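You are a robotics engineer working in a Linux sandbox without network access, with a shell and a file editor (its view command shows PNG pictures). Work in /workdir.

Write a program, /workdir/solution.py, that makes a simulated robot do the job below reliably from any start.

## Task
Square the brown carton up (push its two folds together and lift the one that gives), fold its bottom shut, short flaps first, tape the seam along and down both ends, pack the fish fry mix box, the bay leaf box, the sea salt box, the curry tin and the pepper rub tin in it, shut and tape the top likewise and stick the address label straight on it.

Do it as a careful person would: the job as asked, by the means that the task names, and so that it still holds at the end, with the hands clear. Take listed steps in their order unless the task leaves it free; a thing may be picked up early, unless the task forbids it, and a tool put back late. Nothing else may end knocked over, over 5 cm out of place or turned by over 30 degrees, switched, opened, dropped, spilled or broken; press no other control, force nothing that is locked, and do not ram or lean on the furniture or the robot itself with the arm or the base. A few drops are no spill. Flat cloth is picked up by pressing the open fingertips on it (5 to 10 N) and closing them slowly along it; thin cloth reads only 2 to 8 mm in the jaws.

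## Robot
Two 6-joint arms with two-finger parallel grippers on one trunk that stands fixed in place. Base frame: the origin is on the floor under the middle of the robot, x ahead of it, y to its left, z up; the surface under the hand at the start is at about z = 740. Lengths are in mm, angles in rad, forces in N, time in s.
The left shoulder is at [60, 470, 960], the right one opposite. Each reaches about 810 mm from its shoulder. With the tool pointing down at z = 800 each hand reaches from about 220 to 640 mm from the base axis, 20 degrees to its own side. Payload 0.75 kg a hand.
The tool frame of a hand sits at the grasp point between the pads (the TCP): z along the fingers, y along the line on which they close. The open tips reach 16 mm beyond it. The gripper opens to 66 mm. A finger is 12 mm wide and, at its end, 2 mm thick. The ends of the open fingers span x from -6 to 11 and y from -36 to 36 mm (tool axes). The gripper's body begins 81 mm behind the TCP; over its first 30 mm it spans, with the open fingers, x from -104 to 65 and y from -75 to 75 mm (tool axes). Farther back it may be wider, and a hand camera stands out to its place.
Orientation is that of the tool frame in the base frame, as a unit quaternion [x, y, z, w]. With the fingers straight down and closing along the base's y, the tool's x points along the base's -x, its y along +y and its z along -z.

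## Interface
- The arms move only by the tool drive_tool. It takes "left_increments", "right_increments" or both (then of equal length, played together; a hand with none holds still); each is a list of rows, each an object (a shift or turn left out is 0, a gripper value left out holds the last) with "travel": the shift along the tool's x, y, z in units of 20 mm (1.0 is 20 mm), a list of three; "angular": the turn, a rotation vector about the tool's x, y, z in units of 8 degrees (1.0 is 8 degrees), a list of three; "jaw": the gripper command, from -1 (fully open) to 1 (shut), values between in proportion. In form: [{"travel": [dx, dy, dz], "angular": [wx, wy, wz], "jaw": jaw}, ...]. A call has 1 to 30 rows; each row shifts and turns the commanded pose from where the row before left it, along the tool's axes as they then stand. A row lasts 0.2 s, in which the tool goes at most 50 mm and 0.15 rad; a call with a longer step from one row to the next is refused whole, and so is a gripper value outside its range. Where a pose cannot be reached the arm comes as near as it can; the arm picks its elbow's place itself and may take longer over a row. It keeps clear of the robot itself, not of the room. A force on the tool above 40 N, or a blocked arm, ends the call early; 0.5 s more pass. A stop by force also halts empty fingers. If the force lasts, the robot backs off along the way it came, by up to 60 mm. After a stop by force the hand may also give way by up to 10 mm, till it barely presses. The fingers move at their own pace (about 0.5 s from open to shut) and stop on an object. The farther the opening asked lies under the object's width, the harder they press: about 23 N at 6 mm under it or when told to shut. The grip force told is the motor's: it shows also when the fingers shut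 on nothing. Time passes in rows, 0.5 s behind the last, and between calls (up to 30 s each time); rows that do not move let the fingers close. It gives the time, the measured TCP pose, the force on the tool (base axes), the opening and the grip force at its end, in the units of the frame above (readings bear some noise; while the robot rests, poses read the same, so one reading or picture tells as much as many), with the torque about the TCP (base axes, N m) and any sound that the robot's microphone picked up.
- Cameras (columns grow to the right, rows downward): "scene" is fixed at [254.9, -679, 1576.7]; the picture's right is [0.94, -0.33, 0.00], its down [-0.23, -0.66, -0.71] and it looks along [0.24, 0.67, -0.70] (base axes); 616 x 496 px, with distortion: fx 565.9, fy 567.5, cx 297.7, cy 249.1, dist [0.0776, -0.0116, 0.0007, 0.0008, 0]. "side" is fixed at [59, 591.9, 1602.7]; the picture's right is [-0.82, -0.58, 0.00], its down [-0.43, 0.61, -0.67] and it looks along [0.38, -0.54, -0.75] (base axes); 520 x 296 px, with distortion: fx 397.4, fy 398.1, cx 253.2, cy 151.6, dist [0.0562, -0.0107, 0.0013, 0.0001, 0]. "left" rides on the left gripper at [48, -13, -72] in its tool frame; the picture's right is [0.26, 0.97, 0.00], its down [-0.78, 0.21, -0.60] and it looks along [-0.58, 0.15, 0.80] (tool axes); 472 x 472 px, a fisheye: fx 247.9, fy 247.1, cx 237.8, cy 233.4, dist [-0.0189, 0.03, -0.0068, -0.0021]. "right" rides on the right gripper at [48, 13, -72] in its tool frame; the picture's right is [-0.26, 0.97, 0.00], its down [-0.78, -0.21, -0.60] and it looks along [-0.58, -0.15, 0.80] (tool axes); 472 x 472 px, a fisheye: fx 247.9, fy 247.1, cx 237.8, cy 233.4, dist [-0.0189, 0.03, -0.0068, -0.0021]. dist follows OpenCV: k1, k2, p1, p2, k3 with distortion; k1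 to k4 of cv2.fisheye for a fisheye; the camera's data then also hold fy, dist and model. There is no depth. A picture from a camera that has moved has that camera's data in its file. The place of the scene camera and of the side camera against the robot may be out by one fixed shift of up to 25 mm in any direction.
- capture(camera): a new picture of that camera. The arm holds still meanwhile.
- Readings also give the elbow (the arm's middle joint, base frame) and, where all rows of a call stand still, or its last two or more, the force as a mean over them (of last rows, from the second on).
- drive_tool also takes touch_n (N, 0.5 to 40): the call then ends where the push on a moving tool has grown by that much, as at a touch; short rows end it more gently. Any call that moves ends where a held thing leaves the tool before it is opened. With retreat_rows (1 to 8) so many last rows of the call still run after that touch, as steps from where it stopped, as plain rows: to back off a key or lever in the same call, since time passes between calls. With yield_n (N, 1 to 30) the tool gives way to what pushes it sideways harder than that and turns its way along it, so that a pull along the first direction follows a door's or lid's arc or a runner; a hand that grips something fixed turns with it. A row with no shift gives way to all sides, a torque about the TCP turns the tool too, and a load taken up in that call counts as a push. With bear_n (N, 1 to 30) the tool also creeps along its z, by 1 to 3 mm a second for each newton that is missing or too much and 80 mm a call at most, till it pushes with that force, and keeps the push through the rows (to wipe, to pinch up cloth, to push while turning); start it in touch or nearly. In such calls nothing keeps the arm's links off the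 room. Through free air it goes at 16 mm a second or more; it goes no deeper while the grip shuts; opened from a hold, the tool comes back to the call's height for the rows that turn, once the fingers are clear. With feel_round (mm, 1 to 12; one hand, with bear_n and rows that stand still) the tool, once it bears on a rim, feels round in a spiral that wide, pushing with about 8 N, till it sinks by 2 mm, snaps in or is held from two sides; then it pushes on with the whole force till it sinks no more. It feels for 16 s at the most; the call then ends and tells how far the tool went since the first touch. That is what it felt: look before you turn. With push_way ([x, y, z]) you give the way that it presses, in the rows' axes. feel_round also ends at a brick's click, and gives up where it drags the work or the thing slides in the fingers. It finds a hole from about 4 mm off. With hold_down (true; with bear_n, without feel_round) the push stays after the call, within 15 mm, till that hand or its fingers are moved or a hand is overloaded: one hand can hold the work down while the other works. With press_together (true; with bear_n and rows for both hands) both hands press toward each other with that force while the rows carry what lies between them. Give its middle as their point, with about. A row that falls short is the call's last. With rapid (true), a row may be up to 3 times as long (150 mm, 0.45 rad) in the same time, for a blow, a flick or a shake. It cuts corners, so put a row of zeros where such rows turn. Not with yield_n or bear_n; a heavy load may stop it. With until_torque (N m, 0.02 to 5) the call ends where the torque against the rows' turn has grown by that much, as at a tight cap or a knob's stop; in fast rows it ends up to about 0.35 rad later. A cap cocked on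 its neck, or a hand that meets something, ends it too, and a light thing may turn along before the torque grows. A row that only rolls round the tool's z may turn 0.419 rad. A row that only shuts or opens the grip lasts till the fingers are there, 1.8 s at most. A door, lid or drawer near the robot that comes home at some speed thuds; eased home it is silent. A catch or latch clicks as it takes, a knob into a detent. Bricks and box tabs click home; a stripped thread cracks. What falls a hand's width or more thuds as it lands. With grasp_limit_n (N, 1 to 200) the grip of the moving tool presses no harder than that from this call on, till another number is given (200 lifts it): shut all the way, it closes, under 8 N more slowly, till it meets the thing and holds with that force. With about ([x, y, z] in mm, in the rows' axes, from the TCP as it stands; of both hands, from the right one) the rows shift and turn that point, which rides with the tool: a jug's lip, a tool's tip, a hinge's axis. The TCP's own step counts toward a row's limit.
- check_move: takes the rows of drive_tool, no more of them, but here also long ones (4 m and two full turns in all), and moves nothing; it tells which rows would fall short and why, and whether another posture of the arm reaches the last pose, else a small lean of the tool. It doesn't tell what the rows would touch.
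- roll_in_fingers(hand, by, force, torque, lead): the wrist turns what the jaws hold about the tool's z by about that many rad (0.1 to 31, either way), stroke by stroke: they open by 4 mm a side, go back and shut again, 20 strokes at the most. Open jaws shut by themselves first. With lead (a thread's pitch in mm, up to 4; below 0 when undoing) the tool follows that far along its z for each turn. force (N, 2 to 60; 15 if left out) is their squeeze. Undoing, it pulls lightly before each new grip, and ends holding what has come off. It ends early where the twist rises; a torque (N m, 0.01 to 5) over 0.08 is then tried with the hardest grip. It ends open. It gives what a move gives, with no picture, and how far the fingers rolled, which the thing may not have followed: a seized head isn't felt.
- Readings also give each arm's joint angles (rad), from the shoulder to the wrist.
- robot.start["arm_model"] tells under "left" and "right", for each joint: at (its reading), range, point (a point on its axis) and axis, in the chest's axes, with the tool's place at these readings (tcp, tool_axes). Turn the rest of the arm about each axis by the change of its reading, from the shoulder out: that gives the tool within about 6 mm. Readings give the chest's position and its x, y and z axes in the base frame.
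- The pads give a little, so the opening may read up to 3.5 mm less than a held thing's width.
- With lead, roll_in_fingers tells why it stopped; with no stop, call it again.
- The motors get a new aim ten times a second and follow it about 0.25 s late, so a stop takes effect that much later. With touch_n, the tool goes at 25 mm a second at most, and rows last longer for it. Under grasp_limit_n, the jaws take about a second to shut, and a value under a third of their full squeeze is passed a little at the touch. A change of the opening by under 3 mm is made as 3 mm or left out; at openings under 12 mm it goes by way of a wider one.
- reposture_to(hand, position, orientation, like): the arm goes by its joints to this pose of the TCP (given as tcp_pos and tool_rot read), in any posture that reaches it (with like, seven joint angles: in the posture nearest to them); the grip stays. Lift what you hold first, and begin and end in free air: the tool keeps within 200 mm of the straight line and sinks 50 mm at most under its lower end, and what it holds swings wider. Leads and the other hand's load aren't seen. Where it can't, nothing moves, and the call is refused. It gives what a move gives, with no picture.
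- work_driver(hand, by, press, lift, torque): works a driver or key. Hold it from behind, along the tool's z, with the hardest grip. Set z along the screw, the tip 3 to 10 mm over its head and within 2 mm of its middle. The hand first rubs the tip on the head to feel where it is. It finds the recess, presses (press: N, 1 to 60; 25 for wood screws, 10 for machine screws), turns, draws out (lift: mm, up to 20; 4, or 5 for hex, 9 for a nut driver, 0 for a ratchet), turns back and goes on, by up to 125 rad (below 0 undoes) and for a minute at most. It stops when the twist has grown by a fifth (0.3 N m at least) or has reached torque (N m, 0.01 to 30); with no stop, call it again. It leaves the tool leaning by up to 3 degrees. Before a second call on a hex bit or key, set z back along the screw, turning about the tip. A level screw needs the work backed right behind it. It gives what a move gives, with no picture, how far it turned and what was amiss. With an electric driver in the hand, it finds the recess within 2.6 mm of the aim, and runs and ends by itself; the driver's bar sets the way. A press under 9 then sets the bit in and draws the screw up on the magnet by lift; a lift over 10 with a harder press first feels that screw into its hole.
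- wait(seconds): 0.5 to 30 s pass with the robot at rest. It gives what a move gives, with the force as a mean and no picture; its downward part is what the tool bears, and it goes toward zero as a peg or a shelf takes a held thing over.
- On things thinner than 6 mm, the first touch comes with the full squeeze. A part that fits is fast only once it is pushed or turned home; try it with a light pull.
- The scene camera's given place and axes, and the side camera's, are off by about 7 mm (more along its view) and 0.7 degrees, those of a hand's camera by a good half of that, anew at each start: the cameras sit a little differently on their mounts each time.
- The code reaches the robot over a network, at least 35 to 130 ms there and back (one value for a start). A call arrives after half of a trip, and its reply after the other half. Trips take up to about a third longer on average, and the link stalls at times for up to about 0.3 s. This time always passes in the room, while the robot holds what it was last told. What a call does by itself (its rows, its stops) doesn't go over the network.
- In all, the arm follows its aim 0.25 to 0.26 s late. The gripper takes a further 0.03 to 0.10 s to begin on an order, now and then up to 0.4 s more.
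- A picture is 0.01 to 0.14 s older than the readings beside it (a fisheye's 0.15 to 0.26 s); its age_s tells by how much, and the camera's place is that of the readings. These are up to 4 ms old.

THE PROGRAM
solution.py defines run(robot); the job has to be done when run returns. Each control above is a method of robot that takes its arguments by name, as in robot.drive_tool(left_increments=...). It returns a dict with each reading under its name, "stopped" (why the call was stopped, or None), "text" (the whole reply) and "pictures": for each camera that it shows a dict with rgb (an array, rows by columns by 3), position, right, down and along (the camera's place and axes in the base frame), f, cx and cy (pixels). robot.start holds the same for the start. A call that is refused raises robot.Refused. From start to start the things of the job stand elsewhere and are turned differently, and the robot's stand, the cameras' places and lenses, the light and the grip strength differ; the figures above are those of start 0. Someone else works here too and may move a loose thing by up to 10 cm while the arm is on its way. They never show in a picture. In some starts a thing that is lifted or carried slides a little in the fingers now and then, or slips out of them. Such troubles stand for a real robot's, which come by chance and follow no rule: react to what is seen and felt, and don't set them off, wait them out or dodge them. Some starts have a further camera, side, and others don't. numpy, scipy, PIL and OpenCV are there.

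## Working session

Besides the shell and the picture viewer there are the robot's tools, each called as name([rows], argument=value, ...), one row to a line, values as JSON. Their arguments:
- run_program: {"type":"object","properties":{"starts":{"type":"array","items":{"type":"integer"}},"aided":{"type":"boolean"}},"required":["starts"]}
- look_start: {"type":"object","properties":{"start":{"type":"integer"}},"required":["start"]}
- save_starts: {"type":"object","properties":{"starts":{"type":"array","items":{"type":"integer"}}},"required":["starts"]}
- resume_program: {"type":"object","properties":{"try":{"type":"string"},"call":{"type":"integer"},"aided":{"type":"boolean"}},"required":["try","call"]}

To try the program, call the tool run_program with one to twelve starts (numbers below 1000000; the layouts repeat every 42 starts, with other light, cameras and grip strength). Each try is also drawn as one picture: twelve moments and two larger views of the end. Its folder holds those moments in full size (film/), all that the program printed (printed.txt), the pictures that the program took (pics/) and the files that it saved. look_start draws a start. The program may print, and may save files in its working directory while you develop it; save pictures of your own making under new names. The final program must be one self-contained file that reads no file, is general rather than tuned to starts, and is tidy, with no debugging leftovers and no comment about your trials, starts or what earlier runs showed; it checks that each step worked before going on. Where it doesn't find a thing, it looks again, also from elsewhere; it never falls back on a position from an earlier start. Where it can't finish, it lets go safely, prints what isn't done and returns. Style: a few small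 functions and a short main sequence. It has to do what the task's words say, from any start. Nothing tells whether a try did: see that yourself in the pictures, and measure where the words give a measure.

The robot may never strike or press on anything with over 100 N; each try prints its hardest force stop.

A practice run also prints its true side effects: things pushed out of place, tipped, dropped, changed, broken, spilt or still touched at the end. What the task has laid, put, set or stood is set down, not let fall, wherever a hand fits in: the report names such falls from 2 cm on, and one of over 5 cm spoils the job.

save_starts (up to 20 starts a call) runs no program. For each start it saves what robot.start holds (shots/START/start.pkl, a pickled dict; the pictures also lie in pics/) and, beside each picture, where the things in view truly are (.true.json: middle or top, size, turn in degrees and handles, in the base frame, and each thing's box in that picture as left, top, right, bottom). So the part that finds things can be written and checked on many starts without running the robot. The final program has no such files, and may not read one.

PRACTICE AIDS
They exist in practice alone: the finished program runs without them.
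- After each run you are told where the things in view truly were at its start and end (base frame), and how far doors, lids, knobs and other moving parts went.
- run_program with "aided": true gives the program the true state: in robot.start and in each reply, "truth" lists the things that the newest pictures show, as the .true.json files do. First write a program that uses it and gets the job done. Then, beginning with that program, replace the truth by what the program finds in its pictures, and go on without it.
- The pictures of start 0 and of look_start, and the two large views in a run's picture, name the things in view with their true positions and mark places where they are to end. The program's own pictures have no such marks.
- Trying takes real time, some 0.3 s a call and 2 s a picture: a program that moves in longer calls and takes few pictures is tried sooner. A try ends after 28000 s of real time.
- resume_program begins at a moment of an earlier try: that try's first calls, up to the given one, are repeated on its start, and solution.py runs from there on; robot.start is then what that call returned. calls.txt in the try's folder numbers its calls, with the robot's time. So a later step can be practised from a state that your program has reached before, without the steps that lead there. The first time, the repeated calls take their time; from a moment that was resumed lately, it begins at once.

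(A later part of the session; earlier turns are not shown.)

```bash
cd /workdir && ls -la src tools exp | head -120 && wc -l src/*
```

```text
exp:
total 300
drwxr-xr-x  2 agent agent 4096 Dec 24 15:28 .
drwxr-xr-x 11 agent agent 4096 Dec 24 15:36 ..
-rw-r--r--  1 agent agent   49 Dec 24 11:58 all.py
-rw-r--r--  1 agent agent  641 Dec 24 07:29 fing.py
-rw-r--r--  1 agent agent 1630 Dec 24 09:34 fl1.py
-rw-r--r--  1 agent agent 1539 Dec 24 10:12 fl10.py
-rw-r--r--  1 agent agent 1610 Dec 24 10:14 fl11.py
-rw-r--r--  1 agent agent  658 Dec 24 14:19 fl12.py
-rw-r--r--  1 agent agent 1103 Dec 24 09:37 fl2.py
-rw-r--r--  1 agent agent  644 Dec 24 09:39 fl3.py
-rw-r--r--  1 agent agent 1068 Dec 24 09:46 fl4.py
-rw-r--r--  1 agent agent  880 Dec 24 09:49 fl5.py
-rw-r--r--  1 agent agent  792 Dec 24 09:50 fl6.py
-rw-r--r--  1 agent agent 1397 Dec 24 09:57 fl7.py
-rw-r--r--  1 agent agent 1365 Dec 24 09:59 fl8.py
-rw-r--r--  1 agent agent 2112 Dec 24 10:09 fl9.py
-rw-r--r--  1 agent agent 1519 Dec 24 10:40 gr1.py
-rw-r--r--  1 agent agent 2249 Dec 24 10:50 gr2.py
-rw-r--r--  1 agent agent  414 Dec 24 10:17 gt.py
-rw-r--r--  1 agent agent  971 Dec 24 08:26 gun1.py
-rw-r--r--  1 agent agent  933 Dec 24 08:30 gun2.py
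-rw-r--r--  1 agent agent  896 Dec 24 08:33 gun3.py
-rw-r--r--  1 agent agent 1585 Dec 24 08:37 gun4.py
-rw-r--r--  1 agent agent  939 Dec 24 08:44 gun5.py
-rw-r--r--  1 agent agent 1154 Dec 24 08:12 keep.py
-rw-r--r--  1 agent agent 1268 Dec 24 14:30 lb1.py
-rw-r--r--  1 agent agent 1322 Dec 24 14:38 lb2.py
-rw-r--r--  1 agent agent  624 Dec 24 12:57 pk1.py
-rw-r--r--  1 agent agent  835 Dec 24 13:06 pk2.py
-rw-r--r--  1 agent agent  181 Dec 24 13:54 pk3.py
-rw-r--r--  1 agent agent 1148 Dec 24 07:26 sq1.py
-rw-r--r--  1 agent agent 1441 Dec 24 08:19 sq10.py
-rw-r--r--  1 agent agent  961 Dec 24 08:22 sq11.py
-rw-r--r--  1 agent agent 1659 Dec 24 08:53 sq12.py
-rw-r--r--  1 agent agent 2408 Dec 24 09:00 sq13.py
-rw-r--r--  1 agent agent 1370 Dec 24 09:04 sq14.py
-rw-r--r--  1 agent agent 1688 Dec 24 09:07 sq15.py
-rw-r--r--  1 agent agent 1691 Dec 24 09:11 sq16.py
-rw-r--r--  1 agent agent 1715 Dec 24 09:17 sq17.py
-rw-r--r--  1 agent agent 2136 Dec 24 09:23 sq18.py
-rw-r--r--  1 agent agent 2166 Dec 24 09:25 sq19.py
-rw-r--r--  1 agent agent  999 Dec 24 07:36 sq2.py
-rw-r--r--  1 agent agent 1411 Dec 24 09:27 sq20.py
-rw-r--r--  1 agent agent 2207 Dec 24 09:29 sq21.py
-rw-r--r--  1 agent agent  415 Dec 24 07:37 sq3.py
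-rw-r--r--  1 agent agent 1650 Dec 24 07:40 sq4.py
-rw-r--r--  1 agent agent 1586 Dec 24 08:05 sq5.py
-rw-r--r--  1 agent agent 1354 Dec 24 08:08 sq6.py
-rw-r--r--  1 agent agent 1383 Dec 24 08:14 sq7.py
-rw-r--r--  1 agent agent 1755 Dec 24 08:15 sq8.py
-rw-r--r--  1 agent agent 1149 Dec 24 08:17 sq9.py
-rw-r--r--  1 agent agent  607 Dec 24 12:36 sqa.py
-rw-r--r--  1 agent agent 1288 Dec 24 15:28 su1.py
-rw-r--r--  1 agent agent 2121 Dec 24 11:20 t1.py
-rw-r--r--  1 agent agent 1445 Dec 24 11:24 t2.py
-rw-r--r--  1 agent agent 1840 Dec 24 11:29 t3.py
-rw-r--r--  1 agent agent  941 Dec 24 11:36 t4.py
-rw-r--r--  1 agent agent 1531 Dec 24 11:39 t5.py
-rw-r--r--  1 agent agent 1046 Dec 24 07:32 touch.py
-rw-r--r--  1 agent agent 1347 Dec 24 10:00 tp1.py
-rw-r--r--  1 agent agent 1988 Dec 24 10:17 tp2.py
-rw-r--r--  1 agent agent 1168 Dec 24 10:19 tp3.py
-rw-r--r--  1 agent agent 1106 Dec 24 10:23 tp4.py
-rw-r--r--  1 agent agent 1505 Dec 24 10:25 tp5.py
-rw-r--r--  1 agent agent  969 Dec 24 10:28 tp6.py
-rw-r--r--  1 agent agent 1319 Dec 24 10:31 tp7.py
-rw-r--r--  1 agent agent 1333 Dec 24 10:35 tp8.py
-rw-r--r--  1 agent agent 1350 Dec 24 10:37 tp9.py
-rw-r--r--  1 agent agent  661 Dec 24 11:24 tph.py
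-rw-r--r--  1 agent agent 1043 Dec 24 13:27 vi1.py
-rw-r--r--  1 agent agent 3009 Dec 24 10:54 w1.py
-rw-r--r--  1 agent agent 1081 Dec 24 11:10 w2.py
-rw-r--r--  1 agent agent 1057 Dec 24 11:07 w3.py
-rw-r--r--  1 agent agent 1129 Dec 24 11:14 w4.py
-rw-r--r--  1 agent agent 2773 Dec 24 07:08 x0.py

src:
total 116
drwxr-xr-x  2 agent agent  4096 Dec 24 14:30 .
drwxr-xr-x 11 agent agent  4096 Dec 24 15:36 ..
-rw-r--r--  1 agent agent  2137 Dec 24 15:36 00_geometry.py
-rw-r--r--  1 agent agent 11661 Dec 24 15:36 10_arm.py
-rw-r--r--  1 agent agent  4472 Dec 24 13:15 20_vision.py
-rw-r--r--  1 agent agent  6555 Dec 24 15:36 25_match.py
-rw-r--r--  1 agent agent  6969 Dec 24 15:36 30_calibrate.py
-rw-r--r--  1 agent agent  6404 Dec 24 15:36 35_find.py
-rw-r--r--  1 agent agent  4838 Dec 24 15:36 40_square.py
-rw-r--r--  1 agent agent  4232 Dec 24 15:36 45_flaps.py
-rw-r--r--  1 agent agent  3538 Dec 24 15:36 48_carry.py
-rw-r--r--  1 agent agent  7253 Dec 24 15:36 50_gun.py
-rw-r--r--  1 agent agent  8444 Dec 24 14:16 60_pack.py
-rw-r--r--  1 agent agent  3153 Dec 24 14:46 70_label.py
-rw-r--r--  1 agent agent  1898 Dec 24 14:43 90_main.py
-rw-r--r--  1 agent agent  8872 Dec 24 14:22 dev.py

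tools:
total 152
drwxr-xr-x  2 agent agent 4096 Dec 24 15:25 .
drwxr-xr-x 11 agent agent 4096 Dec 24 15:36 ..
-rw-r--r--  1 agent agent  565 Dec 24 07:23 build.py
-rw-r--r--  1 agent agent  826 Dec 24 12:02 calls.py
-rw-r--r--  1 agent agent 1971 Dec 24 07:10 cam.py
-rw-r--r--  1 agent agent 1941 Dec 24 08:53 clear.py
-rwxr-xr-x  1 agent agent  780 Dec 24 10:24 crop.py
-rw-r--r--  1 agent agent 5041 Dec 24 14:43 dry.py
-rw-r--r--  1 agent agent  320 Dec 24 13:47 dry_more.py
-rw-r--r--  1 agent agent  448 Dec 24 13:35 ed.py
-rw-r--r--  1 agent agent 1806 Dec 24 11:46 flip.py
-rw-r--r--  1 agent agent  957 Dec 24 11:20 gs2.py
-rw-r--r--  1 agent agent 1928 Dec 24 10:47 gunsearch.py
-rw-r--r--  1 agent agent 1415 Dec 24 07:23 idan.py
-rw-r--r--  1 agent agent 3866 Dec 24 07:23 idfit.py
-rw-r--r--  1 agent agent 2170 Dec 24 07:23 idmodel.py
-rw-r--r--  1 agent agent  752 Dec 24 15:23 item.py
-rw-r--r--  1 agent agent 1800 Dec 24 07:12 kin.py
-rwxr-xr-x  1 agent agent  269 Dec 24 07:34 last.sh
-rw-r--r--  1 agent agent  554 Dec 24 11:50 lay.py
-rw-r--r--  1 agent agent 2837 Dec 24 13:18 lib.py
   95 src/00_geometry.py
  243 src/10_arm.py
   84 src/20_vision.py
  112 src/25_match.py
  125 src/30_calibrate.py
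  135 src/35_find.py
   97 src/40_square.py
   80 src/45_flaps.py
   69 src/48_carry.py
  176 src/50_gun.py
  165 src/60_pack.py
   72 src/70_label.py
   54 src/90_main.py
  134 src/dev.py
 1641 total
```

```bash
cd /workdir && cat src/00_geometry* src/10_arm*
```

```text
"""Set up, pack, tape and label a carton with two arms."""
import re
from collections import namedtuple
from contextlib import suppress
from itertools import takewhile
from types import SimpleNamespace

import cv2
import numpy as np
from scipy.optimize import least_squares
from scipy.spatial.transform import Rotation

X, Y, Z = np.eye(3)
DEG = np.pi / 180
TABLE = 740.0


class Failed(Exception):
    """A step did not work."""


# ---------------------------------------------------------------- geometry

def unit(v):
    return np.asarray(v, float) / np.linalg.norm(v)


def rot(vector):
    return cv2.Rodrigues(np.array(vector, float))[0]


def rotvec(R):
    return Rotation.from_matrix(R[:3, :3]).as_rotvec()


def pose(p=(0, 0, 0), R=np.eye(3)):
    T = np.eye(4)
    T[:3, :3], T[:3, 3] = R, p
    return T


def shift(x=0.0, y=0.0, z=0.0):
    return pose((x, y, z))


def turn(axis, angle, about=(0, 0, 0)):
    R = rot(np.asarray(axis, float) * angle)
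    return pose(about - R @ about, R)


def inv(T):
    return pose(-T[:3, :3].T @ T[:3, 3], T[:3, :3].T)


def apply(T, points):
    return np.asarray(points, float) @ T[:3, :3].T + T[:3, 3]


def placed(x, y, yaw, z=TABLE):
    return pose((x, y, z), rot(Z * yaw))


def yaw_of(T):
    return np.arctan2(T[1, 0], T[0, 0])


def wrap(angle, period=2 * np.pi):
    return (angle + period / 2) % period - period / 2


def tool(p, along, closing, point=(0, 0, 0)):
    """Tool pose with the fingers `along`, closing along `closing` and the tool's `point` at p."""
    z = unit(along)
    y = unit(closing - z * (z @ closing))
    R = np.column_stack([np.cross(y, z), y, z])
    return pose(p - R @ point, R)


def between(A, B, t):
    R = A[:3, :3] @ rot(rotvec(inv(A) @ B) * t)
    return pose(A[:3, 3] + t * (B - A)[:3, 3], R)


def gap(A, B):
    """Distance and angle between two poses."""
    return np.linalg.norm((A - B)[:3, 3]), np.linalg.norm(rotvec(inv(A) @ B))


def near(A, B, distance, degrees):
    return bool(np.all(np.less(gap(A, B), (distance, degrees * DEG))))


def skew(v):
    return np.array([[0, -v[2], v[1]], [v[2], 0, -v[0]], [-v[1], v[0], 0]])


# ---------------------------------------------------------------- arms

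LOW = np.array([-3.054, -1.815, 0.035, -3.054, -1.833, -3.054])
HIGH = np.array([3.054, 1.222, 3.107, 3.054, 2.199, 3.054])
UPPER_ARM, ELBOW_SET, FOREARM, HAND = np.hypot(60, 300), np.arctan2(60, 300), 300.0, 199.7
REST = np.array([0.6, 0.4, 1.6, 0.0, 1.2, 0.0])
STIFFNESS = np.array([72, 130, 200, 41, 60, 20]) * 1000.0
# Spread of the calibration terms: joint zeros, joint scales, droop, base shift and tilt, camera shift and tilt.
SPREAD = np.r_[np.array([0.6, 0.6, 0.6, 2, 2, 2]) * DEG, [0.5 * DEG] * 6, [0.2 * DEG] * 4,
               [3.0] * 3, [0.3 * DEG] * 3, 2.5, 2.5, 6.0, [0.4 * DEG] * 3]


class Arm:
    """One arm: kinematics, its calibration and the pose that it was last told."""

    def __init__(self, name, side, reply):
        self.name, self.side = name, side
        self.shoulder = np.array([60.0, 470.0 * side, 960.0])
        self.terms = np.zeros(len(SPREAD))
        self.update(reply)
        self.aim, self.shut = self.read, False

    def update(self, reply):
        def value(key):
            return np.array(reply[f"{self.name}_{key}"], float)
        self.read = pose(value("tcp_pos"), Rotation.from_quat(value("tool_rot")).as_matrix())
        self.q = np.delete(value("joint angles"), 2)
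        self.force, self.opening = value("contact_force"), float(value("opening"))

    def chain(self, q):
        """Tool pose, and a point and the axis of each joint."""
        R, points, axes = np.eye(3), [self.shoulder], []
        links = ((0, 0, 0), (60, 0, 300), (0, 0, FOREARM), (0, 0, 0), (0, 0, 0), (0, 0, HAND))
        roll = -self.side * Z
        for angle, axis, link in zip(q, (roll, Y, Y, roll, Y, roll), links):
            axes.append(R @ axis)
            R = R @ rot(axis * angle)
            points.append(points[-1] + R @ link)
        return pose(points[-1], R), np.array(points[:-1]), np.array(axes)

    def solve(self, T):
        """Joint angles for a tool pose, or None beyond the arm's reach."""
        w = T[:3, 3] - HAND * T[:3, 2] - self.shoulder
        c = (w @ w - UPPER_ARM ** 2 - FOREARM ** 2) / (2 * UPPER_ARM * FOREARM)
        if abs(c) > 1:
            return None
        yaw, bend = np.arctan2(w[1], w[0]), np.arccos(c)
        lean = np.arctan2(np.hypot(w[0], w[1]), w[2]) - np.arctan2(FOREARM * np.sin(bend), UPPER_ARM + FOREARM * c)
        M = (rot(Z * yaw) @ rot(Y * (lean + bend))).T @ T[:3, :3]
        return np.array([-self.side * yaw, lean - ELBOW_SET, bend + ELBOW_SET,
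                         -self.side * np.arctan2(M[1, 2], M[0, 2]), np.arccos(np.clip(M[2, 2], -1, 1)),
                         -self.side * np.arctan2(M[2, 1], -M[2, 0])])

    def joints(self, T):
        q = self.solve(T)
        if q is None:
            raise Failed(f"the {self.name} arm cannot reach {np.round(T[:3, 3])}")
        return q

    def slack(self, T):
        """How far (rad) a pose stays from joint limits, full stretch and a straight wrist."""
        q = self.solve(T)
        if q is None:
            return -1.0
        return min((q - LOW).min(), (HIGH - q).min(), q[2] - 0.4, q[4] - 0.2)

    def midway(self, first, last, t):
        """Tool pose part t of the way between two sets of joint angles, drawn onto the straight line."""
        q = first + t * (last - first)
        target = between(self.chain(first)[0], self.chain(last)[0], t)[:3, 3]
        for _ in range(3):
            T, points, axes = self.chain(q)
            J = np.cross(axes[:3], T[:3, 3] - points[:3])
            q[:3] += np.linalg.solve(J @ J.T + 60 ** 2 * np.eye(3), J @ (target - T[:3, 3]))
            q[2] = max(q[2], min(first[2], last[2], 0.6))
        return self.chain(q)[0]

    def basis(self, q):
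        """Effect of each calibration term on the tool (shift at the TCP, turn), without the camera's terms."""
        T, points, axes = self.chain(q)
        J = np.vstack([np.cross(axes, T[:3, 3] - points).T, axes.T])
        masses = ((0.8, 0.3 * points[1] + 0.7 * points[2], 2), (0.75, (points[2] + points[3]) / 2, 4),
                  (0.85, apply(T, (-8, 0, -115)), 6))
        load = np.array([sum(np.cross(p - points[j], -0.00981 * m * Z) @ axes[j] for m, p, n in masses if j < n)
                         for j in range(6)])
        base = np.block([[np.eye(3), -skew(T[:3, 3] - self.shoulder)], [np.zeros((3, 3)), np.eye(3)]])
        return np.hstack([J, J * (q - REST), (J * load)[:, 1:5], base])

    def corrected(self, read, q):
        """True tool pose for a pose that the motors read."""
        error = self.basis(q) @ self.terms[:-6]
        return pose(read[:3, 3] + error[:3], rot(error[3:]) @ read[:3, :3])

    def as_read(self, T):
        """Pose that the motors read when the tool truly is at T."""
        read = T
        for _ in range(2):
            error = self.basis(self.joints(read)) @ self.terms[:-6]
            read = pose(T[:3, 3] - error[:3], rot(-error[3:]) @ T[:3, :3])
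        return read

    def pressing(self, T, force, at=None):
        """Goal at which the soft joints make the tool, held back at T, push with `force` (at a point, or its TCP)."""
        q = self.solve(T)
        if q is None:
            return T
        _, points, axes = self.chain(q)
        bend = np.cross(axes, (T[:3, 3] if at is None else at) - points) @ force / STIFFNESS
        return pose(T[:3, 3] + bend @ np.cross(axes, T[:3, 3] - points), rot(bend @ axes) @ T[:3, :3])

    @property
    def pose(self):
        return self.corrected(self.read, self.q)

    @property
    def holding(self):
        return self.shut and self.opening > 10

    @property
    def goal(self):
        """True pose that belongs to the commanded one."""
        return self.corrected(self.aim, self.q)


def path(goals):
    """From a list of goals for each arm to a list for each arm."""
    return {arm: [goal[arm] for goal in goals] for arm in goals[0]}


def jaw_for(opening):
    return float(np.clip(1 - opening / 33.0, -1, 1))


class Rig:
    """The robot: moves in true poses of the base frame, and takes pictures."""

    def __init__(self, robot):
        self.robot, self.reply, self.sounds = robot, robot.start, []
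        self.left, self.right = Arm("left", 1, robot.start), Arm("right", -1, robot.start)
        self.arms = (self.left, self.right)

    def note(self, reply):
        self.reply = reply
        self.sounds += re.findall("[a-z]+", str(reply.get("heard") or ""))
        for arm in self.arms:
            arm.update(reply)
        return reply["stopped"]

    def send(self, aims, openings, options):
        rows = {}
        for arm, way in aims.items():
            steps = [inv(A) @ B for A, B in zip([arm.aim] + way, way)]
            rows[arm.name + "_increments"] = part = [
                {"travel": list(step[:3, 3] / 20), "angular": list(rotvec(step) / (8 * DEG))} for step in steps]
            if arm in openings:
                part[0]["jaw"] = jaw_for(openings[arm])
        try:
            reply = self.robot.drive_tool(**rows, **options)
        except self.robot.Refused as refusal:
            raise Failed(str(refusal))
        for arm, way in aims.items():
            arm.aim, arm.shut = way[-1], openings[arm] == 0 if arm in openings else arm.shut
        return self.note(reply)

    def play(self, aims, openings=None, **options):
        """Send one commanded pose per row for each arm in `aims`. Returns whether a touch ended it.
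        It goes on where card has only slipped out from between open fingers."""
        while all(aims.values()):
            stopped, done = self.send({arm: way[:30] for arm, way in aims.items()}, openings or {}, options), 30
            told = {arm: arm.aim for arm in self.arms}
            if stopped or "out of reach" in self.reply["text"]:
                for arm in self.arms if stopped else aims:
                    arm.aim = arm.read
                if stopped and "as was asked" in stopped:
                    return True
                if not stopped or "left the tool" not in stopped or getattr(self, re.search("left|right", stopped)[0]).shut:
                    raise Failed(stopped or "a pose is out of reach")
                done = int(re.search(r"\d+", stopped)[0])
                told.update({arm: way[done - 1] for arm, way in aims.items()})
                self.play({arm: [between(arm.aim, T, t) for t in (0.5, 1)] for arm, T in told.items()})
            aims = {arm: way[done:] for arm, way in aims.items()}
        return False

    def move(self, ways, speed=150, openings=None, **options):
        """Go straight through the waypoints of each arm (equally many), at `speed` mm/s at most."""
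        ways = {arm: [arm.aim] + [arm.as_read(T) for T in (way if isinstance(way, list) else [way])]
                for arm, way in ways.items()}
        aims = {arm: [] for arm in ways}
        for k in range(1, len(next(iter(ways.values())))):
            gaps = np.max([gap(way[k - 1], way[k]) for way in ways.values()], axis=0)
            count = int(np.ceil(max(gaps[0] / (0.2 * speed), gaps[1] / min(0.14, speed / 900), 1e-3)))
            for arm, way in ways.items():
                aims[arm] += [between(way[k - 1], way[k], (i + 1) / count) for i in range(count)]
        return self.play(aims, openings, **options)

    def swing(self, goals, openings=None):
        """Go straight to a pose of each arm while its wrist's joints turn evenly."""
        ends = {arm: (arm.joints(arm.aim), arm.joints(arm.as_read(T))) for arm, T in goals.items()}
        count = 2
        while count < 200:
            aims = {arm: [arm.midway(a, b, t) for t in np.linspace(0, 1, count + 1)] for arm, (a, b) in ends.items()}
            worst = np.max([gap(A, B) for way in aims.values() for A, B in zip(way, way[1:])], axis=0)
            need = max(worst[0] / 42, worst[1] / 0.14)
            if need <= 1:
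                return self.play({arm: way[1:] for arm, way in aims.items()}, openings)
            count = int(count * need) + 1
        raise Failed("an arm finds no smooth way")

    def settle(self, goals, within=1.2):
        """Take out what friction and droop leave between the tools and their goals."""
        for _ in range(4):
            aims = {}
            for arm, T in goals.items():
                off, angle = gap(arm.pose, T)
                if off > 26:
                    raise Failed(f"the {arm.name} hand is held back")
                if off > within or angle > 0.8 * DEG:
                    step = inv(arm.pose) @ T
                    aims[arm] = [arm.aim @ between(np.eye(4), step, min(0.9, 0.12 / angle))]
            if not aims:
                return
            self.play(aims)

    def lift(self, height, *arms, **options):
        self.move({arm: shift(z=height) @ arm.goal for arm in arms}, **options)

    def grip(self, openings, **options):
        return self.play({arm: [arm.aim] * 3 for arm in openings}, openings, **options)

    def look(self, arm):
        return View(self.robot.capture(camera=arm.name)["pictures"][arm.name]).on(arm)

    def back_off(self):
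        """Set down what a hand holds, and take the hands back and up."""
        for arm in self.arms:
            with suppress(Failed):
                if arm.holding:
                    self.lift(TABLE + 20 - arm.goal[2, 3], arm, speed=25, touch_n=8)
            with suppress(Failed):
                self.grip({arm: 66} if arm.holding else {arm: arm.opening + 1})
                way = [shift(z=z) @ arm.goal @ shift(z=-40) for z in np.linspace(0, max(1040 - arm.goal[2, 3], 0), 6)]
                self.move({arm: list(takewhile(lambda T: arm.slack(T) > 0, way))}, 100)
```

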